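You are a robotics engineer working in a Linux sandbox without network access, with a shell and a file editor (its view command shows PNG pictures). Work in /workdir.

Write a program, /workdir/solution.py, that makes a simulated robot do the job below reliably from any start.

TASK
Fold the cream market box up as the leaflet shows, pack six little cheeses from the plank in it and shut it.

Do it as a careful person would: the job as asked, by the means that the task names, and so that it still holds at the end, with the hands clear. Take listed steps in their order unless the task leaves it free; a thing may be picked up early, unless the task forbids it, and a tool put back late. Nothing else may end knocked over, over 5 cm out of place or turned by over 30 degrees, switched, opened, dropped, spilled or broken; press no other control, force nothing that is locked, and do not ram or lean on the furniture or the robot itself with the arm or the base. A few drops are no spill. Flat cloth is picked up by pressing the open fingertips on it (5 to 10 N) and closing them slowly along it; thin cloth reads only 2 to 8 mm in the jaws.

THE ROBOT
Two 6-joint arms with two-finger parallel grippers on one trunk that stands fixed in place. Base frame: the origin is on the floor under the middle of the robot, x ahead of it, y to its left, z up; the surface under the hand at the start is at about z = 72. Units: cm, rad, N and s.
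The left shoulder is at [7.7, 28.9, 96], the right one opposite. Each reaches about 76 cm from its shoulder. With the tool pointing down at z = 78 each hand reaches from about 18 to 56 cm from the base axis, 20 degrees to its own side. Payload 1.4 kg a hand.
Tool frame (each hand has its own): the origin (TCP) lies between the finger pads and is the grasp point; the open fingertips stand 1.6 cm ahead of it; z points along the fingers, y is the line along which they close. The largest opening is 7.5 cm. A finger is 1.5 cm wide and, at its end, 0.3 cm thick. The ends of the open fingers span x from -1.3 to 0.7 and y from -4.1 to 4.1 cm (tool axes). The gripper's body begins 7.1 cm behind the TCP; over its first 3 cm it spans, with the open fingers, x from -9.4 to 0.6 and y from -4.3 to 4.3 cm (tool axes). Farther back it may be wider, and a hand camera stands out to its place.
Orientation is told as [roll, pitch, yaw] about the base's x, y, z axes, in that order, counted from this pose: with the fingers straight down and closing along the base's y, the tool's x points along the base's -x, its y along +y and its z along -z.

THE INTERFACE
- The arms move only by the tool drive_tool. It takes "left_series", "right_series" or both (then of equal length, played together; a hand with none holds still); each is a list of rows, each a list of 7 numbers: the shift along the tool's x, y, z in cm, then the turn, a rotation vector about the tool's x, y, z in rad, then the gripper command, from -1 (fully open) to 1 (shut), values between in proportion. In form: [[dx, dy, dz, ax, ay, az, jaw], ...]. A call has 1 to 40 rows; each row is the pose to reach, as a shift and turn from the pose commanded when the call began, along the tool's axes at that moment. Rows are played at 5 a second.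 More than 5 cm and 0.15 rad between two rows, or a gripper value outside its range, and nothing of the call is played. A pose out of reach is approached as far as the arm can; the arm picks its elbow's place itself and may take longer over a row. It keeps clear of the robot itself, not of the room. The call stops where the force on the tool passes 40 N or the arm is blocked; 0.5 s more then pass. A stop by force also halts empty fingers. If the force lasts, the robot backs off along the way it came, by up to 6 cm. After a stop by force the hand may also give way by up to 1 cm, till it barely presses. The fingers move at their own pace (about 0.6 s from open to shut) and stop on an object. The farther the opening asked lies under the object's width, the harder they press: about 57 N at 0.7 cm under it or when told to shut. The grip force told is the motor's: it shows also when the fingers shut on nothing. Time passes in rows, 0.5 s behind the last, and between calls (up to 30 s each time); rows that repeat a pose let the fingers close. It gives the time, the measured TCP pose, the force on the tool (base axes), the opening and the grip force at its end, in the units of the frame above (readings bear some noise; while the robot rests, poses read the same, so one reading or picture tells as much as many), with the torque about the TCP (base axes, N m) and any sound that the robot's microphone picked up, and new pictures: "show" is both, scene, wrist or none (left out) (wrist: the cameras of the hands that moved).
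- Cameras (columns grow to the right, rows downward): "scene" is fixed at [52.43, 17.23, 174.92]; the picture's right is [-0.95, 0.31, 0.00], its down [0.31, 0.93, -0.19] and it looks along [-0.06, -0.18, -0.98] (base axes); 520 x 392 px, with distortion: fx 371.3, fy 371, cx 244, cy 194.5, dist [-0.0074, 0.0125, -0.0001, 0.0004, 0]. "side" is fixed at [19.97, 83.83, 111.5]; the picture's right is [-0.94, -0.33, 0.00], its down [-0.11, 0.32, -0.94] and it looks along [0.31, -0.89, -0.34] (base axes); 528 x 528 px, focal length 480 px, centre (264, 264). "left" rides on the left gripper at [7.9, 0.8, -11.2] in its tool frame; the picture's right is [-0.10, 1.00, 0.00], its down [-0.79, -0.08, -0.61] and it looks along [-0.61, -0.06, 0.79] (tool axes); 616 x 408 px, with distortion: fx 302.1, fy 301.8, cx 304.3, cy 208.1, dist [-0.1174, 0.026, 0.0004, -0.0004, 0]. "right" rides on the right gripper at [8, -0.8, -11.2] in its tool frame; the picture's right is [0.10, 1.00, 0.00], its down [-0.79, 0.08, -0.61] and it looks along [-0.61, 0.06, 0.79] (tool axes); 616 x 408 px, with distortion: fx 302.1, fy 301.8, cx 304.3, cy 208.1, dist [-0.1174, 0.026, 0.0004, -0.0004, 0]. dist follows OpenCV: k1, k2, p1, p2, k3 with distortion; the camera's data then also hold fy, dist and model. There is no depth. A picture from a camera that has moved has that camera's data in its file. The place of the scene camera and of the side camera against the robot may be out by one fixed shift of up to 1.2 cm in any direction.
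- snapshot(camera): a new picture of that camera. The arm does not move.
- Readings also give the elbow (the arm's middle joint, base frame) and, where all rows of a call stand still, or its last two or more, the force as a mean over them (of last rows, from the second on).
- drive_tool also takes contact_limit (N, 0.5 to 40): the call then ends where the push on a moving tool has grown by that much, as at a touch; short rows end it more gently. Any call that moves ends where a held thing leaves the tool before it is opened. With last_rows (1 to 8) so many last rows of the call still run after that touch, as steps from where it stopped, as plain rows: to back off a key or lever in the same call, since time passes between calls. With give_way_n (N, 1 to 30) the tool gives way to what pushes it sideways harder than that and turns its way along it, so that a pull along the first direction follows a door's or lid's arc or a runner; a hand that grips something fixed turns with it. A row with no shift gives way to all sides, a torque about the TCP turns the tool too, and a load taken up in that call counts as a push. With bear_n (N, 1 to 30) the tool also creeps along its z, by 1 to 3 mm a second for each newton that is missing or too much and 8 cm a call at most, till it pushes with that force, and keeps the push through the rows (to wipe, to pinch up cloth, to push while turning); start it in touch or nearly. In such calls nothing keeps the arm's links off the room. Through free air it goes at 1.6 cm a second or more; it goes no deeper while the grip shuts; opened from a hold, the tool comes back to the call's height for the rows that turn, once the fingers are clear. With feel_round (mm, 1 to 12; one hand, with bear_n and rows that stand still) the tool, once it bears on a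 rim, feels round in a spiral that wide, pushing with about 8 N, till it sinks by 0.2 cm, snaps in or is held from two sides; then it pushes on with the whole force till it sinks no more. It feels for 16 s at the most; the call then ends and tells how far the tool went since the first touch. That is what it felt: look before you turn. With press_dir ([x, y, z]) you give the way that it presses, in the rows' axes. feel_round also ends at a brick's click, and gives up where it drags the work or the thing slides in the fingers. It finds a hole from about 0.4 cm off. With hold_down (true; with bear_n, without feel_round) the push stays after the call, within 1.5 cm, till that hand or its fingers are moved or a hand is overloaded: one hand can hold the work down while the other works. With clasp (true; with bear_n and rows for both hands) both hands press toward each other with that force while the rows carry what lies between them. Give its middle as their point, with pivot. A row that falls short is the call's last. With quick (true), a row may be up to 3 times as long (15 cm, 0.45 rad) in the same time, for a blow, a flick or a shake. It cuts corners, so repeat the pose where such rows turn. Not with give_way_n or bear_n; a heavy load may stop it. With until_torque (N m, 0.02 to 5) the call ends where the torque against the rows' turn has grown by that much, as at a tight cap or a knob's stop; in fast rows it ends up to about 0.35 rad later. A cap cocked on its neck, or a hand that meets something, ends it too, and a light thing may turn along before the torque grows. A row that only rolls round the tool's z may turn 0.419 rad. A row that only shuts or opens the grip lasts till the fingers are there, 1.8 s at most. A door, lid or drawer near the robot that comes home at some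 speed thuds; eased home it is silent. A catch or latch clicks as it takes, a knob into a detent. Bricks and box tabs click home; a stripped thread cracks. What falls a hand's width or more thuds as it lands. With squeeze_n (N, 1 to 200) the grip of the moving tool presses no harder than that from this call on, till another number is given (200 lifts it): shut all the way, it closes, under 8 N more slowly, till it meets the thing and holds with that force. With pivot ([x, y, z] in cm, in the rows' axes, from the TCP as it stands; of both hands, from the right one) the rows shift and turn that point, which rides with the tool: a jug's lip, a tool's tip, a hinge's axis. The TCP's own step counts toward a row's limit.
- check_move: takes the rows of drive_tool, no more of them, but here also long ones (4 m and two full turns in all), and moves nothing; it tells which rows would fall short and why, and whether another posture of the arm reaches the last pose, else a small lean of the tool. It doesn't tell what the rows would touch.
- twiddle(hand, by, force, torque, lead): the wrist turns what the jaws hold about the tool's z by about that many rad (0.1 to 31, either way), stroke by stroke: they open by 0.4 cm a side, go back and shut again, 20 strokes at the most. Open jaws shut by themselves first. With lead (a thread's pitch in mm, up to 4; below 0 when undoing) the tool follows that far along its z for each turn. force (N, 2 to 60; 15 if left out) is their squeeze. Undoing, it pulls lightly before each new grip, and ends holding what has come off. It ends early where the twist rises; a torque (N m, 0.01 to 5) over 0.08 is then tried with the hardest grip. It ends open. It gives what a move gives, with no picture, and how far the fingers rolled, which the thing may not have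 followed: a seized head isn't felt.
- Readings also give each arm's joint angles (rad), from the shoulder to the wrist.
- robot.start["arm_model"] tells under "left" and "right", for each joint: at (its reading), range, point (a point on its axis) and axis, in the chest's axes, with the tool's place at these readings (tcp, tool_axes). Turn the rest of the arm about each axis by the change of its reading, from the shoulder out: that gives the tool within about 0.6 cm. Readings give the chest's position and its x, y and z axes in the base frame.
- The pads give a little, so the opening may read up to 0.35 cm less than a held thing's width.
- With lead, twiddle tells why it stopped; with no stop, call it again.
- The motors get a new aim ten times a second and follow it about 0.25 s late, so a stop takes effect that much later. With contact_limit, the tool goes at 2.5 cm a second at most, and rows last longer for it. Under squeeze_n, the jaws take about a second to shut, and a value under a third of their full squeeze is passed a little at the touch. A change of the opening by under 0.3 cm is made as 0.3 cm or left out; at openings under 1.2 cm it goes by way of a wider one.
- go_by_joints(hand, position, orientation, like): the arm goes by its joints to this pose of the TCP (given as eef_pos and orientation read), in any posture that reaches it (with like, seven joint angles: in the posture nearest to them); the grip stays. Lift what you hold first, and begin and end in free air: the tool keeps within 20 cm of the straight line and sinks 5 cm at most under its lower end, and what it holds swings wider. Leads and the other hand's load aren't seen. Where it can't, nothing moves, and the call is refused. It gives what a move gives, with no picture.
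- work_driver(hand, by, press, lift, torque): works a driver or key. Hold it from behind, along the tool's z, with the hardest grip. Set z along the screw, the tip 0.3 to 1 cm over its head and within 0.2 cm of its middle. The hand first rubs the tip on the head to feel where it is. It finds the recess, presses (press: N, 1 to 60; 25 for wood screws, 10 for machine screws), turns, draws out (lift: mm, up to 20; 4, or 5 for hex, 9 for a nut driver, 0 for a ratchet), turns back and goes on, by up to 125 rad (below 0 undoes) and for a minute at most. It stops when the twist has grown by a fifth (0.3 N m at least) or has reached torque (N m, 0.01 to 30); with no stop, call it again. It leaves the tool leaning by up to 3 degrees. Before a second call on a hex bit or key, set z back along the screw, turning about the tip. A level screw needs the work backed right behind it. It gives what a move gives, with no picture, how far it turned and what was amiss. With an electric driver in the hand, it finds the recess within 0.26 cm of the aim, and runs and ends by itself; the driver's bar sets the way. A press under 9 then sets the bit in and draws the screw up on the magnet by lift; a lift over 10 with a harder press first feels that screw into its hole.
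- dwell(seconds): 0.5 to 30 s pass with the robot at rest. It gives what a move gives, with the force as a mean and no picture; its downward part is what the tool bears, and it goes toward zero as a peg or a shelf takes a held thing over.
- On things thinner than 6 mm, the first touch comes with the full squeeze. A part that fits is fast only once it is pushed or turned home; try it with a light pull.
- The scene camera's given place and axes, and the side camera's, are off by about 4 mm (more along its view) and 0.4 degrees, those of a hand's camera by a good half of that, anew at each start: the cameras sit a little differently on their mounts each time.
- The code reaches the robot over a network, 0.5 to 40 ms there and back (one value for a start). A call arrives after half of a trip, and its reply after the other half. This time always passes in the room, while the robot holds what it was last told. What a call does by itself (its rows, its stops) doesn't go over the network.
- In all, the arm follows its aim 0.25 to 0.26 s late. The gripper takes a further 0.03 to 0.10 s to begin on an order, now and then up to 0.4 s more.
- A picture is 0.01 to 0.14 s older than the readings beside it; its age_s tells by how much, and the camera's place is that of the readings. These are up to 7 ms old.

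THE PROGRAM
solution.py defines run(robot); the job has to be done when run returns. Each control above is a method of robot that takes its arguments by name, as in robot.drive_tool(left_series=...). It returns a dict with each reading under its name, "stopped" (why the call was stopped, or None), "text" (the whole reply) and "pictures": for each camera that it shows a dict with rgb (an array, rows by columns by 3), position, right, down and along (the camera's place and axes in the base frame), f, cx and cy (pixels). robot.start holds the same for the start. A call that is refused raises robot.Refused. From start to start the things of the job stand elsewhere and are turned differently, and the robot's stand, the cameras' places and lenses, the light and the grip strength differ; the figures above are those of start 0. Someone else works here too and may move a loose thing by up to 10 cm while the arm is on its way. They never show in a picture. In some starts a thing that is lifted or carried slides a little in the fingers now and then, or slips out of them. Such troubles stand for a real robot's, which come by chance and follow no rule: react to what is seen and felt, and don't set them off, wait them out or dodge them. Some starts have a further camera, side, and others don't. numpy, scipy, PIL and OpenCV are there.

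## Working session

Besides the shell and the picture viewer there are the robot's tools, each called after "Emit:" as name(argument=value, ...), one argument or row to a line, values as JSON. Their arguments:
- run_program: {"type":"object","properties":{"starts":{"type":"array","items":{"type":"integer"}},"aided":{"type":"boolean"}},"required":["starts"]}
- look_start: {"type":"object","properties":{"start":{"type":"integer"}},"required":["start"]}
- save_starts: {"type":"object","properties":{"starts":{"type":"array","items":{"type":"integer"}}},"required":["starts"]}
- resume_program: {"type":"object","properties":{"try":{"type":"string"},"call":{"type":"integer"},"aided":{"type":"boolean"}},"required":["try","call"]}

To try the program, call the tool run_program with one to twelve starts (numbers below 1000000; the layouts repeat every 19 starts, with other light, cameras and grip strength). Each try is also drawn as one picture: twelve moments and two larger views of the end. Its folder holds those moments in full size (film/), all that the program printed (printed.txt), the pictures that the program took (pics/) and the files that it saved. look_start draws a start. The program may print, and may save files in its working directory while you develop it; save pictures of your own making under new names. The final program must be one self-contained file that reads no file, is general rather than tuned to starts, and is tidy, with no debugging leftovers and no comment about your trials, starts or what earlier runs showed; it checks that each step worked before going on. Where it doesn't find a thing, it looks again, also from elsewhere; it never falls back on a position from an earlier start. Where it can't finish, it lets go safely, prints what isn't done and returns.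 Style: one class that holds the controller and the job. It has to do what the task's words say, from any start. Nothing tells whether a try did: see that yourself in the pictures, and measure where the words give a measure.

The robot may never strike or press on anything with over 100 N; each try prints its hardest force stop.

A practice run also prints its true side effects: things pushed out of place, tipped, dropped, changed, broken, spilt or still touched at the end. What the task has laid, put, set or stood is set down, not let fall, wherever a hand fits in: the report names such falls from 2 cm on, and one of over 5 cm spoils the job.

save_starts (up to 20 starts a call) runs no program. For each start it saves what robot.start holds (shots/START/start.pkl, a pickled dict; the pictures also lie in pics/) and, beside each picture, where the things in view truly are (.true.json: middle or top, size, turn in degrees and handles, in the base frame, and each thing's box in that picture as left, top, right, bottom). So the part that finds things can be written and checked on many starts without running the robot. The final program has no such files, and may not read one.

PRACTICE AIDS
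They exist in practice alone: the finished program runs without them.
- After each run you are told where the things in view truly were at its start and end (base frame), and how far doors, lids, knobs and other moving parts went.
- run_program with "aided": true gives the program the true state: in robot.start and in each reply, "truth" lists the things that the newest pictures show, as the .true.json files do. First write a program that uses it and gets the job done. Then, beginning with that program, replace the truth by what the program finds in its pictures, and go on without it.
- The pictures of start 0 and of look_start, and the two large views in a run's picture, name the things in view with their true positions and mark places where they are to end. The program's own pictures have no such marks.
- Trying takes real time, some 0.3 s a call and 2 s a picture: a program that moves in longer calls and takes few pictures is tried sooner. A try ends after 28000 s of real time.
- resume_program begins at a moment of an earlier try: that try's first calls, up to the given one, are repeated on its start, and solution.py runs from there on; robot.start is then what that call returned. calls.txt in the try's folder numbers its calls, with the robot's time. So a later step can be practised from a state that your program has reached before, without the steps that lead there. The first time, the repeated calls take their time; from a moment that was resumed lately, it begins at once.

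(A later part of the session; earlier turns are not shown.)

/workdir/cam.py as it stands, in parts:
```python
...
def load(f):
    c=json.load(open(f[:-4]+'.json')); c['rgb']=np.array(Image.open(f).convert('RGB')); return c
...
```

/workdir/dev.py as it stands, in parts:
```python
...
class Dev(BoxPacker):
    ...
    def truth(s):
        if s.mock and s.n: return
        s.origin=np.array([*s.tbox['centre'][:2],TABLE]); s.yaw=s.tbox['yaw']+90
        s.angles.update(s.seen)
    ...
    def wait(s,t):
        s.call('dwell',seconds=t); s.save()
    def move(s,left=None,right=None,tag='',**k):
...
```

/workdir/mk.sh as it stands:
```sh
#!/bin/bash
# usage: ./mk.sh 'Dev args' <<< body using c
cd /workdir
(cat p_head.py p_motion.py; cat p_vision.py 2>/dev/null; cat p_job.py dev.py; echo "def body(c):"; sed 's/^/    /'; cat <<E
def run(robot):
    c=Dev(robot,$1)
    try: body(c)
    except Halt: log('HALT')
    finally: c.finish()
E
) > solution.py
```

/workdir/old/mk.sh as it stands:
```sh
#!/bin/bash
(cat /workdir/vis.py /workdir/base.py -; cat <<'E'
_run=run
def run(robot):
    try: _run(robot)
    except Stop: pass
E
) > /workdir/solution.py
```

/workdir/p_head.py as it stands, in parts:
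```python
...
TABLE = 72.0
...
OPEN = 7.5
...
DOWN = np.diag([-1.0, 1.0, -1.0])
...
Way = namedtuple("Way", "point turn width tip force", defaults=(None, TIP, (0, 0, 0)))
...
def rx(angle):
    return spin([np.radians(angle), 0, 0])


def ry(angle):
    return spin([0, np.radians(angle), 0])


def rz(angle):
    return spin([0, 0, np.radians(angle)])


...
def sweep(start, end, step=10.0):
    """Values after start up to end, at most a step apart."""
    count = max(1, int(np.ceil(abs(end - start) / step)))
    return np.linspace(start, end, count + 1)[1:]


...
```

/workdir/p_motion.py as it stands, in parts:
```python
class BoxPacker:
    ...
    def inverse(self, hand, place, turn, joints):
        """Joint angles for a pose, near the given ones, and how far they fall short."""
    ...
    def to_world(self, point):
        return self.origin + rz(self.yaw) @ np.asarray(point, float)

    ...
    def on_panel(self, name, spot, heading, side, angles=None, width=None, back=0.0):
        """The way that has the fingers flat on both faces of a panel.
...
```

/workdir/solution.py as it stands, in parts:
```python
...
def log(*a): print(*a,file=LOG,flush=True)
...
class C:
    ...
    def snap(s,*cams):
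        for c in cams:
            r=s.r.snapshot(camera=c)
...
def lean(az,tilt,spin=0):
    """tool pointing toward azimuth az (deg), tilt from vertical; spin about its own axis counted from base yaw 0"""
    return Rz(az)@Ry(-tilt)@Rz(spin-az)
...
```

```bash
cd /workdir && cat > p_job.py <<'EOF'
    # ------------------------------------------------------------------- job

    def pin_and_lift(self):
        thumb = (-0.6, -3.75, 1.6)
        pin, start = lean(-90, 15, -90), rz(12) @ rx(15) @ DOWN
        self.move([Way((0, 10.6, 8), pin, 0)], [Way((0, -15.8, 8), start, OPEN, thumb)])
        self.move([Way((0, 10.6, 1.2), pin), Way((0, 10.6, 0.5), pin, force=(0, 0, -3)),
                   Way((0, 10.6, 0.5), pin, force=(0, -3, -13))],
                  [Way((0, -15.5, 1.5), start, tip=thumb)], step=1.5)
        self.move(right=[Way((0, -15.5, -0.9), start, tip=thumb), Way((0, -13.2, -0.7), start, tip=thumb),
                         Way((0, -14.5, 0), start, tip=thumb, force=(0, 7.5, -3))], step=0.7)

        def arc(angle, turn, push, radius=24.2):
            along = rx(-angle)[:, 1]
            return Way((0, 9.65, 0) - radius * along, turn @ DOWN, tip=thumb, force=push * along)

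        self.move(right=[arc(7, rz(12) @ rx(15), 7.5), arc(11, rz(12) @ rx(15) @ ry(-30), 6.5),
                         arc(13, rz(-10) @ rx(35) @ ry(-30), 5.5), arc(13, rx(55) @ ry(-25), 3),
                         arc(10, rx(55) @ ry(-25), 0, 21.0)], step=1.2)

    def side_grip(self, hand, angle, width=None, back=0.0, lift=0.0, u=0.0):
        sign = 1 if hand == "left" else -1
        name = hand + " side"
        way = self.on_panel(name, (u, sign * 11.05), -sign * 65, -sign, {name: angle}, width, back)
        return way._replace(point=way.point + (0, 0, lift))

    @staticmethod
    def tipped(way, pivot, turn):
        """A way that rides with the box as this is turned about a point."""
        return way._replace(point=pivot + turn @ (way.point - np.array(pivot, float)), turn=turn @ way.turn)

    def act(self, hand, ways, **options):
        return self.move(**{hand: ways}, **options)

    def crease_side(self, hand, start):
        self.act(hand, [self.side_grip(hand, a, lift=-0.7) for a in sweep(start, 141)], step=1)
        self.wait(12)
        self.act(hand, [self.side_grip(hand, a, lift=-0.3) for a in sweep(141, 88)], step=1)
        self.angles[hand + " side"] = 86

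    def push_ear(self, hand, end, final=150):
        sign = 1 if hand == "left" else -1
        turn = lean(-sign * 65, 22, -sign * 90)
        hinge = np.array([6.8 * end, sign * 9.8, 0])

        def at(angle, height, gap=0.0):
            t = np.radians(angle)
            along = np.array([end * np.cos(t), -sign * np.sin(t), 0])
            behind = np.array([end * np.sin(t), sign * np.cos(t), 0])
            return Way(hinge + 3.2 * along + (1.3 + gap) * behind + (0, 0, height), turn, 0)

        self.act(hand, [at(0, 8, 1.6)])
        self.act(hand, [at(0, 3, 1.6)] + [at(a, 3) for a in sweep(0, final, 15)], step=1.2)
        self.wait(9)
        self.act(hand, [at(a, 3) for a in sweep(final, 100, 15)] + [at(90, 8)], step=1.5)

EOF
./mk.sh 'known=0' <<'EOF'
c.truth()
c.pin_and_lift()
a=c.tbox['tilt'] or 9
P=np.array([0,9.65,0.])
c.move(right=[c.tipped(c.side_grip('right',35-a,w),P,rx(-a)) for w in (6,4.5,3,1.5,0,0,0,0,0)],squeeze_n=40)
pin=lean(-90,15,-90)
c.move([Way((0,10.6,.5),pin,force=(0,0,-3)),Way((0,22,12),pin)],step=1.5)
c.move([Way((0,32,16),lean(-90,30,0),OPEN)],[c.side_grip('right',40,lift=-.3)],step=2)
c.crease_side('right',40); c.truth()
c.origin=np.array([41,12,TABLE]); c.yaw=5
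c.move(right=[c.side_grip('right',88,lift=.2)],step=1,tag='carry'); c.truth()
P=np.array([0,-9.65,0.]); roll=lambda w,r:c.tipped(w,P,rx(r))
c.move(right=[roll(c.side_grip('right',88,lift=.1),33)],tag='roll')
c.move([roll(c.side_grip('left',5,6.5,back=6),29)],show='both')
c.move([roll(c.side_grip('left',5,6.5),29)]+[roll(c.side_grip('left',8,w),29) for w in (5,3.5,2,0,0,0,0,0)],step=1.5,squeeze_n=40,tag='pinch')
c.move([roll(c.side_grip('left',8+(29-r)*2,lift=-.1),r) for r in sweep(29,0,6)],[roll(c.side_grip('right',88,lift=0),r*1.1) for r in sweep(29,0,6)],tag='down',swing=.25)
c.move(right=[c.side_grip('right',86,w) for w in(1,2,3,4)]+[c.side_grip('right',86,back=7),Way((-3,-30,16),lean(60,20,45))])
c.truth(); c.crease_side('left',66); c.truth(); c.snap('side')
for end in(-1,1):
    c.push_ear('right',end); c.truth()
c.move(right=[c.side_grip('right',85,4,back=7)])
c.move(right=[c.side_grip('right',85)]+[c.side_grip('right',87,w) for w in(2,0,0,0,0,0)],step=1.5)
c.move([c.side_grip('left',86,w) for w in(1,2,3,4)]+[c.side_grip('left',86,back=7)]); c.truth()
for end in(-1,1):
    c.push_ear('left',end); c.truth()
c.snap('side','left')
EOF
sed -i 's/,swing=.25//' solution.py; python3 dry.py 0
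```

```text
call 7 left short by 0.8 14 [40.3 45.8 89.5] [-0.56  0.9   0.98  1.54  1.14 -0.55]
call 8 right short by 5.8 21 [41.1  7.  72.9] [1.   1.72 0.06 1.54 2.37 0.93]
call 10 right short by 28.5 11 [41.3  4.8 74.4] [0.81 2.06 0.03 1.54 1.85 0.81]
call 11 right short by 28.7 1 [41.2  3.8 74.9] [0.79 2.06 0.03 1.54 1.83 0.75]
call 12 right short by 31.5 5 [42.   2.2 74.8] [0.57 2.06 0.03 1.54 1.28 0.72]
call 15 right short by 31.5 0 [41.9  2.4 74.8] [0.6  2.06 0.03 1.54 1.35 0.72]
call 16 right short by 35.9 14 [ 41.1 -17.3  89.5] [ 0.28  2.06  0.03  1.54  1.3  -0.53]
call 21 right short by 35.2 0 [ 40.  -15.2  88.5] [ 0.34  2.06  0.03  1.54  1.3  -0.56]
call 22 right short by 29.9 0 [31.8 -0.6 80.4] [ 0.87  2.06  0.03  1.54  1.44 -0.71]
call 24 right short by 31.9 7 [33.1  5.6 81.4] [ 0.94  2.06  0.03  1.54  1.47 -0.63]
call 25 right short by 36.3 6 [52.2  1.1 81.5] [ 0.59  2.06  0.03  1.54  1.35 -0.98]
call 26 right short by 35.6 0 [52.2  1.1 80.5] [ 0.59  2.06  0.03  1.54  1.35 -0.98]
call 28 right short by 37.4 7 [49.6  7.  81.4] [ 0.71  2.06  0.03  1.54  1.39 -0.86]
call 29 right short by 37.1 0 [48.8  6.7 81.4] [ 0.71  2.06  0.03  1.54  1.41 -0.75]
call 30 right short by 31.6 0 [38.9  3.1 79.8] [0.81 2.06 0.03 1.54 1.8  0.77]
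dry ok
```

```bash
cd /workdir && cat > lib.py <<'EOF'
import os,pickle,types
_d=os.getcwd(); os.chdir('/workdir/tmp')
exec(''.join(open('/workdir/'+f).read() for f in('p_head.py','p_motion.py','p_vision.py','p_job.py') if os.path.exists('/workdir/'+f)))
os.chdir(_d); np.set_printoptions(precision=2,suppress=True,linewidth=200)
def make(n=0):
    r=types.SimpleNamespace(start=pickle.load(open(f'/workdir/shots/{n}/start.pkl','rb'))); return BoxPacker(r)
def margin(c,h,ways,full=False):
    """smallest joint margin in degrees (negative: out of reach)"""
    arm=c.arms[h]; rng=arm['range'].copy(); wide=rng+np.array([-.7,.7]); wide[2,0]=.03; arm['range']=wide; worst=(999,)
    for w in ways:
        R=rz(c.yaw)@w.turn; p=c.to_world(w.point)-R@np.array(w.tip)
        s=arm['points'][0]; q=np.array([.5,.9,1.1,1.3,1.57,0]); best=None
        for q0 in(-.6,0,.6):
            q[0]=q0; qq,e=c.inverse(h,p,R,q.copy()); m=np.degrees(np.minimum(qq-rng[:,0],rng[:,1]-qq)); m[2]=np.degrees(rng[2,1]-qq[2]) if qq[2]>.1 else -1
            v=(m.min() if e<.1 else -90,int(m.argmin()),qq)
            if best is None or v[0]>best[0]: best=v
            if v[0]>0: break
        if best[0]<worst[0]: worst=best
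    arm['range']=rng
    return worst if full else '%4.0f:%d'%worst[:2]
EOF
cat > tmp/r1.py <<'EOF'
exec(open('/workdir/lib.py').read()); c=make()
print(c.arms['right']['points'],c.arms['right']['axes'],c.arms['right']['tcp'],c.arms['right']['at'])
print('vertical reach: radial tilt vs distance (tip z=3)')
for t in(-20,-10,0,10,20,30,45,60):
    c.origin=np.array([6,-30,72.]); c.yaw=0
    print('%4d'%t,*[margin(c,'right',[Way((d,0,3),lean(0,t))]) for d in range(20,76,5)])
for head in(65,50):
  for yaw in(-15,0,15,30):
    row=[]
    for o in((36,11),(41,11),(41,15),(45,15)):
        c.origin=np.array([*o,72.]); c.yaw=yaw
        row.append(margin(c,'right',[c.on_panel('right side',(0,-11),head,1,{'right side':a}) for a in(90,141)])+margin(c,'left',[c.on_panel('left side',(0,11),-head,-1,{'left side':a}) for a in(35,90,141)]))
    print(head,yaw,' |'.join(row))
EOF
python3 tmp/r1.py
```

```text
[[  6.   -30.    91.91]
 [  7.86 -29.27  96.  ]
 [ 16.88 -25.73 120.56]
 [ 40.17 -16.6  117.34]
 [ 43.94 -15.13 109.99]
 [ 40.31 -16.58 106.41]] [[ 0.    0.    1.  ]
 [-0.37  0.93  0.  ]
 [-0.37  0.93  0.  ]
 [-0.37  0.93  0.  ]
 [-0.93 -0.36 -0.01]
 [ 0.01 -0.   -1.  ]] [ 36.09 -16.59  93.25] [0.37 0.38 1.56 1.19 1.58 0.37]
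vertical reach: radial tilt vs distance (tip z=3)
 -20   44:3   37:3   28:3   18:3    0:3  -90:3  -90:3  -90:3  -90:3  -90:3  -90:3  -90:3
 -10   44:2   49:3   42:3   34:3   23:3  -90:3  -90:3  -90:3  -90:3  -90:3  -90:3  -90:3
   0   34:2   46:2   56:3   49:3   41:3   29:3  -90:2  -90:2  -90:3  -90:3  -90:3  -90:3
  10   23:2   35:2   48:2   61:2   58:3   49:3   38:3  -90:2  -90:2  -90:3  -90:3  -90:3
  20   13:2   24:2   36:2   49:2   63:2   68:3   59:3   47:3  -90:2  -90:3  -90:1  -90:1
  30    3:2   14:2   25:2   37:2   50:2   64:2   73:1   63:1   50:1  -90:2  -90:1  -90:1
  45  -13:2   -1:2   10:2   22:2   34:2   47:2   61:2   70:1   61:1   49:1  -90:1  -90:2
  60  -90:3  -90:3  -12:3    6:3   18:3   28:3   37:3   45:3   54:3   55:1   43:1  -90:1
65 -15  -90:3  29:4 | -90:3  30:4 | -90:3  29:4 | -90:3  29:4
65 0  -90:3  32:4 | -90:3  33:4 | -90:3  31:4 | -90:3  32:4
65 15  -90:3  15:2 | -90:3  24:3 | -90:3  29:2 | -90:3  32:3
65 30   33:4 -27:3 |  33:4  -5:3 | -90:3   5:3 | -90:1   9:3
50 -15  -90:3  24:2 | -90:3  30:4 | -90:3  27:4 | -90:3  28:4
50 0  -90:3  14:3 | -90:3  23:3 | -90:3  28:2 | -90:3  30:4
50 15   27:4 -27:3 |  27:4  -9:3 |  19:3   0:3 | -90:4   9:3
50 30   30:4 -90:3 |  32:4 -36:3 |  31:4 -34:3 |  33:4 -18:3
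```

```bash
cd /workdir && python3 - <<'EOF'
s=open('p_job.py').read()
i=s.index('    def crease_side'); j=s.index('    def push_ear')
s=s[:i]+'''    def push_side(self, hand, final=141):
        sign = 1 if hand == "left" else -1
        turn = lean(-sign * 65, 22, -sign * 90)

        def at(angle, gap=0.0, push=0.0):
            t = np.radians(angle)
            along, behind = np.array([0, sign * np.cos(t), np.sin(t)]), np.array([0, sign * np.sin(t), -np.cos(t)])
            return Way((0, sign * 9.65, 0.15) + 3.6 * along + (0.65 + gap) * behind, turn, 0, force=-push * behind)

        self.act(hand, [Way((0, sign * 15, 8), turn, 0)])
        self.act(hand, [Way((0, sign * 14.5, 2.2), turn), at(70, 0.5)] + [at(a, push=3.5) for a in sweep(80, final - 10, 15)]
                 + [at(final, push=5)], step=1.2)
        self.wait(12)
        self.act(hand, [at(a) for a in sweep(final, 100, 15)] + [Way((0, sign * 12, 8), turn)], step=1.5)
        self.angles[hand + " side"] = 85

'''+s[j:]
open('p_job.py','w').write(s)
EOF
./mk.sh 'known=0' <<'EOF'
c.truth()
c.pin_and_lift()
a=c.tbox['tilt'] or 9
P=np.array([0,9.65,0.])
c.move(right=[c.tipped(c.side_grip('right',35-a,w),P,rx(-a)) for w in (6,4.5,3,1.5,0,0,0,0,0)],squeeze_n=40)
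pin=lean(-90,15,-90)
c.move([Way((0,10.6,.5),pin,force=(0,0,-3)),Way((0,20,12),pin)],step=1.5)
c.move([Way((0,26,14),lean(-65,40,0),OPEN)],[c.side_grip('right',40,lift=-.3)]+[c.side_grip('right',a,lift=-.6) for a in sweep(40,90)],step=2)
c.truth()
c.origin=np.array([41,12,TABLE]); c.yaw=0
c.move(right=[c.side_grip('right',90,lift=.2)],step=1,tag='carry'); c.truth()
P=np.array([0,-9.65,0.]); roll=lambda w,r:c.tipped(w,P,rx(r))
c.move(right=[roll(c.side_grip('right',90,lift=.1),33)],tag='roll')
c.move([roll(c.side_grip('left',10,6.5,back=6),29)],show='both')
c.move([roll(c.side_grip('left',5,6.5),29)]+[roll(c.side_grip('left',8,w),29) for w in (5,3.5,2,0,0,0,0,0)],step=1.5,squeeze_n=40,tag='pinch')
c.move([roll(c.side_grip('left',8+(29-r)*2.5,lift=-.1),r) for r in sweep(29,0,3)],[roll(c.side_grip('right',90,lift=0),r*1.1) for r in sweep(29,0,3)],tag='down')
c.move([c.side_grip('left',88,lift=-.5)],[c.side_grip('right',75)]+[c.side_grip('right',70,w) for w in(1,2,3,4)]+[c.side_grip('right',70,back=6)])
c.truth(); c.push_side('right'); c.truth(); c.snap('side')
for end in(-1,1):
    c.push_ear('right',end); c.truth()
c.move(right=[c.side_grip('right',85,4,back=7)])
c.move(right=[c.side_grip('right',85)]+[c.side_grip('right',87,w) for w in(2,0,0,0,0)]+[c.side_grip('right',87,lift=-.5)],step=1.5,squeeze_n=40)
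c.move([c.side_grip('left',75)]+[c.side_grip('left',70,w) for w in(1,2,3,4)]+[c.side_grip('left',70,back=6)]); c.truth()
c.push_side('left'); c.truth()
for end in(-1,1):
    c.push_ear('left',end); c.truth()
c.snap('side','left')
EOF
python3 dry.py 0
```

```text
dry ok
```

Emit:
run_program(
  starts=[0],
  aided=true,
)

```text
start 0: the program ran to its end; ended at 81 s after 24 calls; force stops 0; side effects: cheese box back is still touched; cheese box right back ear is still touched; picture: runs/025_start0/film.png
truly, at the start (base frame, cm): cream market box middle [41.6, 13.0, 72.1], turned -88.0 degrees; little cheese middle [45.0, -17.7, 74.2], turned 120.0 degrees; cream market box inside top [41.8, 13.0, 72.3], turned -88.0 degrees; little cheese middle [36.8, -17.7, 74.2], turned -5.0 degrees; little cheese middle [36.8, -9.3, 74.2], turned -59.0 degrees; little cheese middle [53.2, -17.7, 74.2], turned 66.0 degrees; little cheese middle [45.0, -9.3, 74.2], turned -162.0 degrees; little cheese middle [53.2, -9.3, 74.2], turned -56.0 degrees; plank middle [45.0, -13.5, 72.5], turned -90.0 degrees; cream market box front wall middle [32.0, 12.6, 72.1], turned to -0.0 degrees (shut 90.0, open 0.0); cream market box wall top middle [29.2, 12.5, 72.1], turned to 0.0 degrees (shut 90.0, open 0.0); cream market box inner wall middle [26.5, 12.4, 72.1], turned to 0.0 degrees (shut 90.0, open 0.0); cream market box right front ear middle [32.4, 0.5, 72.1], turned to -0.0 degrees (shut 90.0, open 0.0); cream market box right side middle [42.1, 0.9, 72.1], turned to 0.0 degrees (shut 90.0, open 0.0); cream market box left front ear middle [31.4, 24.7, 72.1], turned to -0.0 degrees (shut 90.0, open 0.0); cream market box left side middle [41.2,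 25.1, 72.1], turned to -0.0 degrees (shut 90.0, open 0.0)
truly, at the end (base frame, cm): cream market box middle [44.4, 20.5, 72.2], turned -102.0 degrees; little cheese middle [45.0, -17.7, 74.2], turned 120.0 degrees; cream market box inside top [44.6, 20.5, 72.3], turned -102.0 degrees; little cheese middle [36.8, -17.7, 74.2], turned -5.0 degrees; little cheese middle [36.8, -9.3, 74.2], turned -59.0 degrees; little cheese middle [53.2, -17.7, 74.2], turned 66.0 degrees; little cheese middle [45.0, -9.3, 74.2], turned -162.0 degrees; little cheese middle [53.2, -9.3, 74.2], turned -56.0 degrees; cream market box right back ear middle [51.4, 7.0, 73.4], turned to -2.8 degrees (shut 90.0, open 0.0); cream market box front wall middle [35.0, 22.4, 72.2], turned to 0.0 degrees (shut 90.0, open 0.0); cream market box wall top middle [32.3, 23.0, 72.2], turned to -0.0 degrees (shut 90.0, open 0.0); cream market box right side middle [42.1, 9.1, 73.6], turned to 34.7 degrees (shut 90.0, open 0.0); cream market box right lid wing middle [60.8, 5.8, 72.2], turned to 0.0 degrees (shut 90.0, open 0.0); cream market box left side middle [46.9, 32.4, 72.2], turned to 1.0 degrees (shut 90.0, open 0.0); cream market box inner wall middle [29.6, 23.6, 72.2], turned to -0.0 degrees (shut 90.0, open 0.0); cream market box back wall middle [53.9, 18.5, 72.1], turned to -0.0 degrees (shut 90.0, open 0.0)
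truly, parts that move: cream market box front wall turns from 90 (shut) to 0 (open) degrees: -0 at the start, -0 to 1.5 on the way, 0 at the end; cream market box wall top turns from 90 (shut) to 0 (open) degrees: 0 at the start, 0 to 0 on the way, -0 at the end; cream market box inner wall turns from 90 (shut) to 0 (open) degrees: 0 at the start, 0 to 0 on the way, -0 at the end; cream market box right front ear turns from 90 (shut) to 0 (open) degrees: -0 at the start, -1.6 to -0 on the way, -1.6 at the end; cream market box right side turns from 90 (shut) to 0 (open) degrees: 0 at the start, 0 to 88 on the way, 34.7 at the end; cream market box left front ear turns from 90 (shut) to 0 (open) degrees: -0 at the start, -0 to 0.8 on the way, 0.6 at the end; cream market box left side turns from 90 (shut) to 0 (open) degrees: -0 at the start, -0 to 10.1 on the way, 1 at the end; cream market box left back ear turns from 90 (shut) to 0 (open) degrees: 0 at the start, 0 to 0.1 on the way, 0.1 at the end
```

```bash
cd /workdir && cat runs/025_start0/log.txt | cut -c1-260
```

```text
1  l(-0.0 10.5 8.2) d(-0.0 -0.1 0.2) F(3.0 -0.1 0.1) r(-0.0 -15.7 8.3) d(-0.0 0.1 0.3) F(-1.2 -1.2 0.4) B(0.0 0.0)+0/0  
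2  l(-0.6 10.5 0.3) d(-0.6 -0.1 -0.2) F(-0.0 2.5 11.2) r(0.2 -15.6 1.7) d(0.2 -0.1 0.2) F(0.7 -0.1 0.0) B(0.0 0.0)+0/0  
3  r(0.1 -14.4 -0.2) d(0.1 0.1 -0.2) F(-0.2 -6.3 0.6) B(0.0 0.0)+0/0  
4  r(-0.3 -12.6 2.5) d(-0.3 -1.6 -1.2) F(-2.4 -4.8 -0.3) B(0.0 0.2)+0/9 LS=9 RS=3 BW=2 
5  r(-0.4 -10.8 3.5) d(-0.4 -0.2 -0.4) F(-0.7 -0.6 0.7) w0.23 B(0.0 0.2)+0/10 RS=24 LS=10 FW=2 BW=2 
6  l(-0.1 20.0 11.7) d(-0.1 0.0 -0.3) F(-0.2 0.2 -0.7) B(0.0 0.2)+0/9 RS=25 LS=4 
7  l(-0.2 26.0 13.9) d(-0.2 -0.0 -0.1) F(-1.6 -1.3 -0.1) r(-0.2 -9.1 1.4) d(-0.2 0.5 0.5) F(-0.7 -0.9 1.6) w0.23 B(0.6 0.7)+2/0 RS=88 
8 carry r(-0.1 -9.2 1.6) d(-0.1 0.4 -0.2) F(0.7 1.3 0.3) w0.23 B(0.7 0.5)+1/0 RS=88 
9 roll r(-0.3 -10.5 1.3) d(-0.3 0.0 -0.1) F(-0.2 1.1 2.0) w0.23 B(0.1 0.2)+1/1 RS=56 
10  l(-2.8 12.7 13.8) d(-0.2 0.2 0.0) F(1.5 0.7 0.4) B(0.1 0.2)+1/1 RS=56 
11 pinch l(-0.2 8.3 10.3) d(-0.2 0.1 -0.0) F(0.7 -0.4 0.1) B(0.1 0.2)+1/1 RS=56 
12 down l(-0.4 9.9 1.4) d(-0.4 0.1 0.0) F(-0.9 0.4 1.0) r(-0.1 -9.4 1.8) d(-0.1 0.3 0.3) F(-2.0 -1.1 0.4) w0.23 B(0.7 0.4)+1/1 RS=87 
13  l(0.0 9.7 1.2) d(0.0 -0.0 0.2) F(-0.6 -0.3 0.4) r(-2.6 -11.9 6.4) d(-0.0 0.1 -0.2) F(1.2 0.7 -1.5) B(0.4 1.0)+1/0 RS=46 
14  r(-0.0 -15.1 8.1) d(-0.0 -0.1 0.1) F(-0.9 0.1 -0.2) B(0.0 0.0)+0/0 RS=46 
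15  r(-1.0 -5.9 2.3) d(-1.0 1.4 -0.6) F(-1.4 -0.9 0.1) B(0.2 1.8)-2/0 RS=46 
17  r(0.0 -11.9 7.8) d(0.0 0.1 -0.2) F(0.6 1.5 -0.1) B(0.2 1.8)-2/0 RS=46 
19  r(-10.0 -12.8 7.9) d(-0.0 -0.1 -0.1) F(0.0 0.9 -1.1) B(0.0 0.0)+0/0 RS=46 
20  r(-4.9 -7.2 3.3) d(-0.2 -0.1 0.3) F(0.1 -1.9 0.4) B(3.0 4.9)-8/0 RFE=-2 RS=36 
22  r(-8.3 -6.8 7.5) d(-0.2 -0.2 -0.5) F(1.8 1.3 -1.7) B(2.2 5.3)-11/0 RFE=-2 RS=36 
23  r(10.1 -12.5 8.4) d(0.1 0.2 0.4) F(-3.9 -3.4 -0.5) B(0.0 0.0)+0/0 RS=36 
24  r(10.7 -10.4 4.5) d(6.1 -3.3 1.5) F(-1.1 -2.3 1.0) B(0.0 -0.1)-1/0 RBE=-3 RS=35  right hand out of reach, approached as far as the arm can: row 8 (row 8: the arm is stretched; short by 0.8 cm and 0.0 rad)
HALT
```

View /workdir/runs/025_start0/film.png

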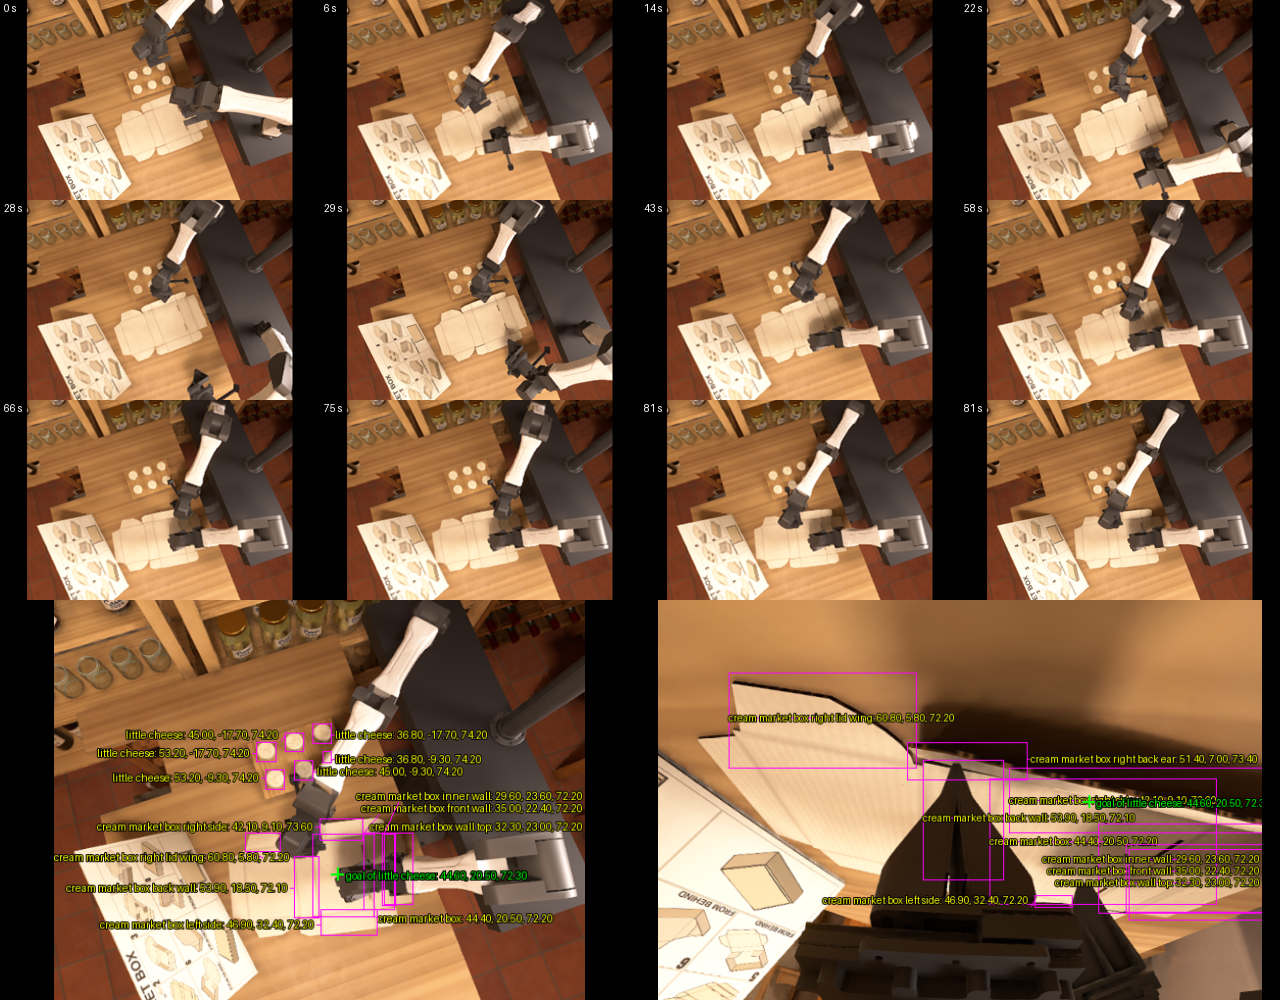

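```bash
cd /workdir && cat > tmp/r1.py <<'EOF'
exec(open('/workdir/lib.py').read()); c=make()
for head in(65,55):
  for o,yaw in(((41,12),0),((38,12),0),((38,12),8),((41,12),8)):
    c.origin=np.array([*o,72.]); c.yaw=yaw
    print(head,o,yaw,*[margin(c,'right',[c.on_panel('right side',(0,-11),head,1,{'right side':a})]) for a in(25,60,90,100,110,120,130,140)])
EOF
python3 tmp/r1.py
```

```text
65 (41, 12) 0   19:3   58:2   64:3   50:3   33:3    7:3  -90:3  -90:3
65 (38, 12) 0   12:3   51:2   67:3   52:3   36:3   15:3  -90:3  -90:3
65 (38, 12) 8   25:3   57:2   69:3   57:3   43:3   26:3  -90:3  -90:3
65 (41, 12) 8   31:3   64:2   67:3   55:3   41:3   23:3  -90:3  -90:3
55 (41, 12) 0    6:3   50:2   62:4   55:4   49:3   31:3  -90:3  -90:3
55 (38, 12) 0   -1:3   44:2   61:4   55:4   49:4   32:3    8:3  -90:3
55 (38, 12) 8    9:3   48:2   66:4   58:4   50:4   43:4   28:3  -90:3
55 (41, 12) 8   15:3   55:2   67:4   59:4   51:4   44:4   27:3  -90:3
```

```bash
cd /workdir && cat > tmp/r1.py <<'EOF'
exec(open('/workdir/lib.py').read()); c=make()
import json
for head in(60,):
  for o in((37,12),(39,12),(39,14),(41,13)):
    c.origin=np.array([*o,72.]); row=[]
    for yaw in(10,14,18,22,26,30):
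        c.yaw=yaw; row.append(margin(c,'right',[c.on_panel('right side',(0,-11),head,1,{'right side':a}) for a in(30,142)]))
    print(head,o,*row)
for n in range(19):
    t=json.load(open(f'shots/{n}/pics/000_scene.true.json'))['things']; p=[x for x in t if x['name']=='plank'][0]; b=t[0]
    R=rz(p['yaw'])[:2,:2]; cs=[p['centre'][:2]+R@[a,d] for a in(-8.5,8.5) for d in(-12.5,12.5)]; cs=sorted(cs,key=lambda x:-x[1])[:2]
    print(n,b['centre'][:2],b['yaw']+90,p['yaw'],*[x.round(1) for x in sorted(cs,key=lambda x:x[0])],end=' | ' if n%2==0 else '\n')
EOF
python3 tmp/r1.py
```

```text
60 (37, 12)  -90:3  -90:3   10:3   25:3   30:4   30:4
60 (39, 12)  -90:3  -90:3  -90:3   25:3   30:4   31:4
60 (39, 14)  -90:3  -90:3  -90:3  -90:3   25:3   31:4
60 (41, 13)  -90:3  -90:3  -90:3  -90:3   30:4   31:4
0 [41.6, 13.0] 2.0 -90.0 [32.5 -5. ] [57.5 -5. ] | Traceback (most recent call last):
  File "/workdir/tmp/r1.py", line 10, in <module>
    t=json.load(open(f'shots/{n}/pics/000_scene.true.json'))['things']; p=[x for x in t if x['name']=='plank'][0]; b=t[0]
                                                                          ~~~~~~~~~~~~~~~~~~~~~~~~~~~~~~~~~~~~^^^
IndexError: list index out of range
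```

```bash
cd /workdir && cat > tmp/r1.py <<'EOF'
exec(open('/workdir/lib.py').read()); c=make()
import json,glob
for n in range(19):
    t=sum([json.load(open(f))['things'] for f in glob.glob(f'shots/{n}/pics/000_*.true.json')],[]); p=[x for x in t if x['name']=='plank']; b=[x for x in t if x['name']=='cream market box']
    if not p or not b: print(n,'none',end=' | '); continue
    p=p[0];b=b[0]
    R=rz(p['yaw'])[:2,:2]; cs=[p['centre'][:2]+R@[a,d] for a in(-8.5,8.5) for d in(-12.5,12.5)]; cs=sorted(cs,key=lambda x:-x[1])[:2]
    print(n,b['centre'][:2],b['yaw']+90,p['yaw'],*[x.round(1) for x in sorted(cs,key=lambda x:x[0])],end=' | ' if n%2==0 else '\n')
EOF
python3 tmp/r1.py
```

```text
0 [41.6, 13.0] 2.0 -90.0 [32.5 -5. ] [57.5 -5. ] | 1 none | 2 none | 3 [44.2, 13.5] 4.0 -90.0 [32.5 -5. ] [57.5 -5. ]
4 [44.7, 12.8] 24.0 -94.0 [32.1 -4.1] [57.1 -5.9] | 5 [45.1, 16.6] -1.0 -93.0 [29.8 -4.4] [54.7 -5.7]
6 [46.2, 13.8] 7.0 -94.0 [34.4 -4.1] [59.4 -5.9] | 7 [41.6, 15.3] 24.0 -90.0 [32.5 -5. ] [57.5 -5. ]
8 none | 9 [43.1, 13.3] 7.0 -90.0 [32.5 -5. ] [57.5 -5. ]
10 [43.0, 12.1] 14.0 -86.0 [30. -6.] [55.  -4.2] | 11 [44.1, 17.1] 8.0 -90.0 [32.5 -5. ] [57.5 -5. ]
12 [43.2, 17.0] -23.0 -100.0 [33.7 -3. ] [58.3 -7.3] | 13 [41.6, 14.1] 13.0 -91.0 [31.7 -4.8] [56.6 -5.2]
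14 [45.7, 16.7] 30.0 -90.0 [32.5 -5. ] [57.5 -5. ] | 15 [48.2, 17.1] 16.0 -92.0 [30.4 -4.6] [55.4 -5.4]
16 [41.3, 18.6] -31.0 -90.0 [32.5 -5. ] [57.5 -5. ] | 17 [41.6, 15.8] -3.0 -97.0 [31.1 -3.5] [55.9 -6.6]
18 [42.3, 17.7] -15.0 -76.0 [27.5 -8.6] [51.8 -2.5] | 
```

```bash
cd /workdir && python3 - <<'EOF'
s=open('p_job.py').read()
i=s.index('    def push_side'); j=s.index('    def push_ear')
s=s[:i]+'''    def crease_side(self, hand, start):
        self.act(hand, [self.side_grip(hand, a, lift=-0.7) for a in sweep(start, 142)], step=1, tag='over')
        self.wait(12)
        self.act(hand, [self.side_grip(hand, a, lift=-0.3) for a in sweep(142, 88)], step=1)
        self.angles[hand + " side"] = 86

'''+s[j:]
s=s.replace('-sign * 65, -sign, {name','-sign * 60, -sign, {name')
open('p_job.py','w').write(s)
EOF
./mk.sh 'known=0' <<'EOF'
c.truth()
c.pin_and_lift()
a=c.tbox['tilt'] or 9
P=np.array([0,9.65,0.])
c.move(right=[c.tipped(c.side_grip('right',35-a,w),P,rx(-a)) for w in (6,4.5,3,1.5,0,0,0,0,0)],squeeze_n=40)
pin=lean(-90,15,-90)
c.move([Way((0,10.6,.5),pin,force=(0,0,-3)),Way((0,20,12),pin)],step=1.5)
c.move([Way((0,26,14),lean(-65,40,0),OPEN)],[c.side_grip('right',40,lift=-.3)]+[c.side_grip('right',a,lift=-.6) for a in sweep(40,70)],step=2)
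c.origin=np.array([38,12,TABLE]); c.yaw=23
c.move(right=[c.side_grip('right',70,lift=.2)],step=1,tag='carry')
c.crease_side('right',70)
c.origin=np.array([39,12,TABLE]); c.yaw=4
c.move(right=[c.side_grip('right',86,lift=.2)],step=1,tag='carry'); c.truth()
P=np.array([0,-9.65,0.]); roll=lambda w,r:c.tipped(w,P,rx(r))
c.move(right=[roll(c.side_grip('right',86,lift=.2),36)],tag='roll')
c.move([roll(c.side_grip('left',10,6.5,back=6),29)],show='both')
c.move([roll(c.side_grip('left',5,6.5),29)]+[roll(c.side_grip('left',8,w),29) for w in (5,3.5,2,0,0,0,0,0)],step=1.5,squeeze_n=40,tag='pinch')
c.move([roll(c.side_grip('left',8+(29-r)*2,lift=-.1),r) for r in sweep(29,0,2)],[roll(c.side_grip('right',84,lift=0),r*1.15) for r in sweep(29,0,2)],tag='down',swing=.13)
c.move(right=[c.side_grip('right',84,w) for w in(1,2,3,4)]+[c.side_grip('right',84,back=6),Way((-4,-30,16),lean(60,20,45))])
c.crease_side('left',66); c.truth(); c.snap('side')
for end in(-1,1):
    c.push_ear('right',end); c.truth()
c.move(right=[c.side_grip('right',85,4,back=7)])
c.move(right=[c.side_grip('right',85)]+[c.side_grip('right',87,w) for w in(2,0,0,0,0)]+[c.side_grip('right',87,lift=-.5)],step=1.5,squeeze_n=40)
c.move([c.side_grip('left',86,w) for w in(1,2,3,4)]+[c.side_grip('left',86,back=6)]); c.truth()
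for end in(-1,1):
    c.push_ear('left',end); c.truth()
c.snap('side','left')
EOF
python3 dry.py 0
```

```text
dry ok
```

Emit:
run_program(
  starts=[0],
  aided=true,
)

```text
start 0: the program ran to its end; ended at 105 s after 27 calls; force stops 0; side effects: cheese box right back ear is still touched; picture: runs/026_start0/film.png
truly, at the start (base frame, cm): cream market box middle [41.6, 13.0, 72.1], turned -88.0 degrees; little cheese middle [45.0, -17.7, 74.2], turned 120.0 degrees; cream market box inside top [41.8, 13.0, 72.3], turned -88.0 degrees; little cheese middle [36.8, -17.7, 74.2], turned -5.0 degrees; little cheese middle [36.8, -9.3, 74.2], turned -59.0 degrees; little cheese middle [53.2, -17.7, 74.2], turned 66.0 degrees; little cheese middle [45.0, -9.3, 74.2], turned -162.0 degrees; little cheese middle [53.2, -9.3, 74.2], turned -56.0 degrees; plank middle [45.0, -13.5, 72.5], turned -90.0 degrees; cream market box front wall middle [32.0, 12.6, 72.1], turned to -0.0 degrees (shut 90.0, open 0.0); cream market box wall top middle [29.2, 12.5, 72.1], turned to 0.0 degrees (shut 90.0, open 0.0); cream market box inner wall middle [26.5, 12.4, 72.1], turned to 0.0 degrees (shut 90.0, open 0.0); cream market box right front ear middle [32.4, 0.5, 72.1], turned to -0.0 degrees (shut 90.0, open 0.0); cream market box right side middle [42.1, 0.9, 72.1], turned to 0.0 degrees (shut 90.0, open 0.0); cream market box left front ear middle [31.4, 24.7, 72.1], turned to -0.0 degrees (shut 90.0, open 0.0); cream market box left side middle [41.2, 25.1, 72.1], turned to -0.0 degrees (shut 90.0, open 0.0)
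truly, at the end (base frame, cm): cream market box middle [42.0, 16.3, 72.1], turned -89.0 degrees; little cheese middle [45.0, -17.7, 74.2], turned 120.0 degrees; cream market box inside top [42.2, 16.3, 72.3], turned -89.0 degrees; little cheese middle [36.8, -17.7, 74.2], turned -5.0 degrees; little cheese middle [36.8, -9.3, 74.2], turned -59.0 degrees; little cheese middle [53.2, -17.7, 74.2], turned 66.0 degrees; little cheese middle [45.0, -9.3, 74.2], turned -162.0 degrees; little cheese middle [53.2, -9.3, 74.2], turned -56.0 degrees; cream market box right back ear middle [51.7, 7.2, 74.6], turned to 3.9 degrees (shut 90.0, open 0.0); cream market box front wall middle [32.4, 16.2, 72.2], turned to 0.1 degrees (shut 90.0, open 0.0); cream market box left side middle [41.8, 28.4, 72.2], turned to 1.0 degrees (shut 90.0, open 0.0); cream market box left front ear middle [32.1, 28.3, 72.2], turned to 0.8 degrees (shut 90.0, open 0.0); cream market box right lid wing middle [61.2, 5.6, 72.2], turned to 0.0 degrees (shut 90.0, open 0.0); cream market box wall top middle [29.6, 16.1, 72.2], turned to -0.0 degrees (shut 90.0, open 0.0); cream market box right side middle [42.1, 6.8, 74.6], turned to 93.3 degrees (shut 90.0, open 0.0); cream market box back wall middle [51.6, 16.5, 72.1], turned to -0.0 degrees (shut 90.0, open 0.0)
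truly, parts that move: cream market box front wall turns from 90 (shut) to 0 (open) degrees: -0 at the start, -0 to 1.4 on the way, 0.1 at the end; cream market box wall top turns from 90 (shut) to 0 (open) degrees: 0 at the start, 0 to 0 on the way, -0 at the end; cream market box inner wall turns from 90 (shut) to 0 (open) degrees: 0 at the start, 0 to 0 on the way, -0 at the end; cream market box right front ear turns from 90 (shut) to 0 (open) degrees: -0 at the start, -7.3 to 1.5 on the way, 1.5 at the end; cream market box right side turns from 90 (shut) to 0 (open) degrees: 0 at the start, 0 to 139.7 on the way, 93.3 at the end; cream market box left front ear turns from 90 (shut) to 0 (open) degrees: -0 at the start, -0 to 1.2 on the way, 0.8 at the end; cream market box left side turns from 90 (shut) to 0 (open) degrees: -0 at the start, -0 to 10.2 on the way, 1 at the end; cream market box left back ear turns from 90 (shut) to 0 (open) degrees: 0 at the start, 0 to 0.1 on the way, 0 at the end
```

```bash
cd /workdir && cat > lg <<'EOF'
#!/bin/bash
d=$(ls -d /workdir/runs/* | tail -1); echo $d; cut -c1-${1:-230} $d/log.txt; tail -n 5 $d/printed.txt 2>/dev/null
EOF
chmod +x lg; ./lg
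```

```text
/workdir/runs/026_start0
1  l(0.0 10.5 8.3) d(0.0 -0.1 0.3) F(0.8 0.5 0.8) r(-0.0 -15.7 8.3) d(-0.0 0.1 0.3) F(-1.0 -1.0 0.4) B(0.0 0.0)+0/0  
2  l(-0.7 10.4 0.3) d(-0.7 -0.2 -0.2) F(-0.2 3.0 10.7) r(0.2 -15.5 1.8) d(0.2 -0.0 0.3) F(0.3 -0.6 -0.5) B(0.0 0.0)+0/0  
3  r(0.1 -14.3 -0.1) d(0.1 0.2 -0.1) F(3.0 -5.9 2.2) B(0.0 0.0)+0/0  
4  r(-0.4 -12.6 2.4) d(-0.4 -1.6 -1.3) F(-1.0 -4.2 1.4) B(0.0 0.2)+0/9 LS=9 RS=3 BW=2 
5  r(-0.3 -10.7 3.6) d(-0.3 -0.2 -0.4) F(-1.0 -1.6 -1.1) w0.23 B(0.0 0.2)+0/10 RS=24 LS=10 BW=2 
6  l(-0.1 20.0 11.7) d(-0.1 -0.0 -0.3) F(-0.9 0.0 -0.3) B(0.0 0.2)+0/9 RS=25 LS=4 
7  l(-0.1 26.1 13.9) d(-0.1 0.1 -0.1) F(2.1 1.2 -0.5) r(-0.1 -9.6 1.2) d(-0.1 0.5 0.3) F(-0.6 -0.3 0.5) w0.23 B(0.4 0.7)+1/1 RS=67 
8 carry r(0.2 -9.9 2.1) d(0.2 0.2 0.4) F(1.5 -0.1 0.0) w0.23 B(0.8 0.4)+0/2 RS=67 
9 over r(0.3 -7.9 1.3) d(0.3 0.6 0.9) F(-3.3 -4.1 3.7) w0.23 B(1.7 0.2)+1/1 RS=139 RFE=-4 RBE=-3 
11  r(0.3 -9.8 1.6) d(0.3 -0.1 0.4) F(-0.9 -0.5 1.4) w0.23 B(0.9 -0.2)+2/1 RS=89 
12 carry r(-0.1 -9.6 1.6) d(-0.1 0.1 -0.1) F(2.1 -0.0 2.3) w0.23 B(0.5 -0.0)+2/0 RS=86 
13 roll r(-0.2 -10.9 1.1) d(-0.2 -0.2 -0.3) F(0.1 0.4 -0.5) w0.23 B(-0.0 -0.1)+1/1 RS=50 
14  l(-3.2 12.3 13.6) d(-0.2 0.0 -0.0) F(1.1 0.6 -0.8) B(-0.0 -0.1)+1/1 RS=50 
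15 pinch l(0.1 8.3 10.2) d(0.1 0.0 -0.1) F(0.7 -0.3 -0.4) B(-0.0 -0.1)+1/1 RS=50 
16 down l(-0.2 10.4 1.4) d(-0.2 0.1 0.1) F(-0.6 0.8 0.6) r(-0.1 -9.8 1.7) d(-0.1 -0.0 0.1) F(-2.0 -2.2 0.5) w0.23 B(0.6 -0.1)+1/1 RS=83 
17  r(-4.3 -30.0 15.7) d(-0.3 -0.0 -0.3) F(-1.2 -0.2 0.2) B(0.6 -0.1)+1/0  
18 over l(0.2 8.7 0.8) d(0.2 0.1 0.5) F(-0.7 0.3 1.2) B(0.6 -0.1)+1/0 RS=83 
20  l(-0.2 9.8 1.1) d(-0.2 0.1 -0.2) F(-0.2 -0.2 -0.6) B(0.5 -0.2)+1/0  
22  r(-10.3 -12.8 8.0) d(-0.3 -0.1 -0.0) F(-0.2 -0.2 -0.1) B(0.0 0.0)+0/0 RS=83 
23  r(-4.8 -7.1 3.2) d(-0.1 -0.1 0.2) F(-1.7 -0.1 0.9) B(2.9 3.4)-5/0 RFE=2 RS=86 
25  r(-8.3 -6.8 7.7) d(-0.2 -0.2 -0.3) F(0.4 1.0 -0.1) B(2.9 3.6)-5/0 RFE=2 RS=83 
26  r(10.3 -12.4 8.6) d(0.3 0.3 0.6) F(-3.9 -2.3 -0.8) B(0.0 0.0)+0/0 RS=83 
27  r(11.5 -9.2 4.9) d(6.8 -2.2 1.9) F(-1.9 -1.6 1.0) B(-0.4 0.5)-1/0 RBE=4 RS=93  right hand out of reach, approached as far as the arm can: row 10 (row 10: the arm is stretched; short by 1.0 cm and 0.0 rad)
HALT
```

```bash
cd /workdir && ./mk.sh 'resume=(26,5)' <<'EOF'
P=np.array([0,9.65,0.]); pin=lean(-90,15,-90)
up=lambda t,a=27:c.tipped(c.side_grip('right',a),P,rx(-t))
c.move(right=[up(t) for t in (15,22)],step=1.5,tag='22')
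c.move(right=[up(t) for t in (28,35)],step=1.5,tag='35')
c.move(right=[up(t) for t in (42,50)],step=1.5,tag='50',show='both'); c.snap('side')
c.wait(6)
c.move(right=[up(t) for t in (42,35,25)],step=1.5,tag='25')
c.move([Way((0,10.6,.5),pin,force=(0,0,-3)),Way((0,9,8),pin),Way((0,22,12),lean(-65,40,0),5)],step=1.5)
c.move(right=[up(15,30),up(5,35)]+[c.side_grip('right',a,lift=-.6) for a in sweep(40,70)],step=1.5)
c.origin=np.array([38,12,TABLE]); c.yaw=23
c.move(right=[c.side_grip('right',70,lift=.2)],step=1,tag='carry')
c.crease_side('right',70)
c.origin=np.array([39,12,TABLE]); c.yaw=4
c.move(right=[c.side_grip('right',86,lift=0)],step=1,tag='carry'); c.truth(); c.snap('side','left')
log(c.true)
EOF
python3 dry.py 0
```

```text
dry ok
```

Emit:
resume_program(
  try="runs/026_start0",
  call=5,
  aided=true,
)

```text
start 0: the program ran to its end; ended at 62 s after 15 calls; force stops 0; side effects: cheese box right side is still touched; picture: runs/027_start0/film.png
truly, at the start (base frame, cm): cream market box middle [41.6, 13.0, 72.1], turned -88.0 degrees; little cheese middle [45.0, -17.7, 74.2], turned 120.0 degrees; cream market box inside top [41.8, 13.0, 72.3], turned -88.0 degrees; little cheese middle [36.8, -17.7, 74.2], turned -5.0 degrees; little cheese middle [36.8, -9.3, 74.2], turned -59.0 degrees; little cheese middle [53.2, -17.7, 74.2], turned 66.0 degrees; little cheese middle [45.0, -9.3, 74.2], turned -162.0 degrees; little cheese middle [53.2, -9.3, 74.2], turned -56.0 degrees; plank middle [45.0, -13.5, 72.5], turned -90.0 degrees; cream market box front wall middle [32.0, 12.6, 72.1], turned to -0.0 degrees (shut 90.0, open 0.0); cream market box wall top middle [29.2, 12.5, 72.1], turned to 0.0 degrees (shut 90.0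, open 0.0); cream market box inner wall middle [26.5, 12.4, 72.1], turned to 0.0 degrees (shut 90.0, open 0.0); cream market box right front ear middle [32.4, 0.5, 72.1], turned to -0.0 degrees (shut 90.0, open 0.0); cream market box right side middle [42.1, 0.9, 72.1], turned to 0.0 degrees (shut 90.0, open 0.0); cream market box left front ear middle [31.4, 24.7, 72.1], turned to -0.0 degrees (shut 90.0, open 0.0); cream market box left side middle [41.2, 25.1, 72.1], turned to -0.0 degrees (shut 90.0, open 0.0)
truly, at the end (base frame, cm): cream market box middle [39.8, 12.3, 72.2], turned -84.0 degrees; little cheese middle [45.0, -17.7, 74.2], turned 120.0 degrees; cream market box inside top [40.0, 12.3, 72.3], turned -84.0 degrees; little cheese middle [36.8, -17.7, 74.2], turned -5.0 degrees; little cheese middle [36.8, -9.3, 74.2], turned -59.0 degrees; little cheese middle [53.2, -17.7, 74.2], turned 66.0 degrees; little cheese middle [45.0, -9.3, 74.2], turned -162.0 degrees; little cheese middle [53.2, -9.3, 74.2], turned -56.0 degrees; cream market box right side middle [40.9, 2.5, 74.6], turned to 85.0 degrees (shut 90.0, open 0.0); cream market box right front ear middle [31.2, 1.4, 74.6], turned to -1.1 degrees (shut 90.0, open 0.0); cream market box right back ear middle [50.4, 3.4, 74.6], turned to -1.1 degrees (shut 90.0, open 0.0); cream market box front wall middle [30.2, 11.3, 72.2], turned to 0.6 degrees (shut 90.0, open 0.0); cream market box back wall middle [49.4, 13.3, 72.1], turned to 0.2 degrees (shut 90.0, open 0.0); cream market box wall top middle [27.5, 11.0, 72.3], turned to -0.0 degrees (shut 90.0, open 0.0); plank middle [45.0, -13.5, 72.5], turned -90.0 degrees; cream market box left side middle [38.6, 24.1, 73.2], turned to 24.3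 degrees (shut 90.0, open 0.0)
truly, parts that move: cream market box front wall turns from 90 (shut) to 0 (open) degrees: -0 at the start, -0 to 1.4 on the way, 0.6 at the end; cream market box wall top turns from 90 (shut) to 0 (open) degrees: 0 at the start, 0 to 0 on the way, -0 at the end; cream market box inner wall turns from 90 (shut) to 0 (open) degrees: 0 at the start, 0 to 0 on the way, -0 at the end; cream market box right front ear turns from 90 (shut) to 0 (open) degrees: -0 at the start, -6.7 to -0 on the way, -1.1 at the end; cream market box right side turns from 90 (shut) to 0 (open) degrees: 0 at the start, 0 to 139.3 on the way, 85 at the end; cream market box left front ear turns from 90 (shut) to 0 (open) degrees: -0 at the start, -0 to -0 on the way, 0 at the end; cream market box left side turns from 90 (shut) to 0 (open) degrees: -0 at the start, -0 to 46.9 on the way, 24.3 at the end; cream market box left back ear turns from 90 (shut) to 0 (open) degrees: 0 at the start, 0 to 0.1 on the way, 0.1 at the end
```

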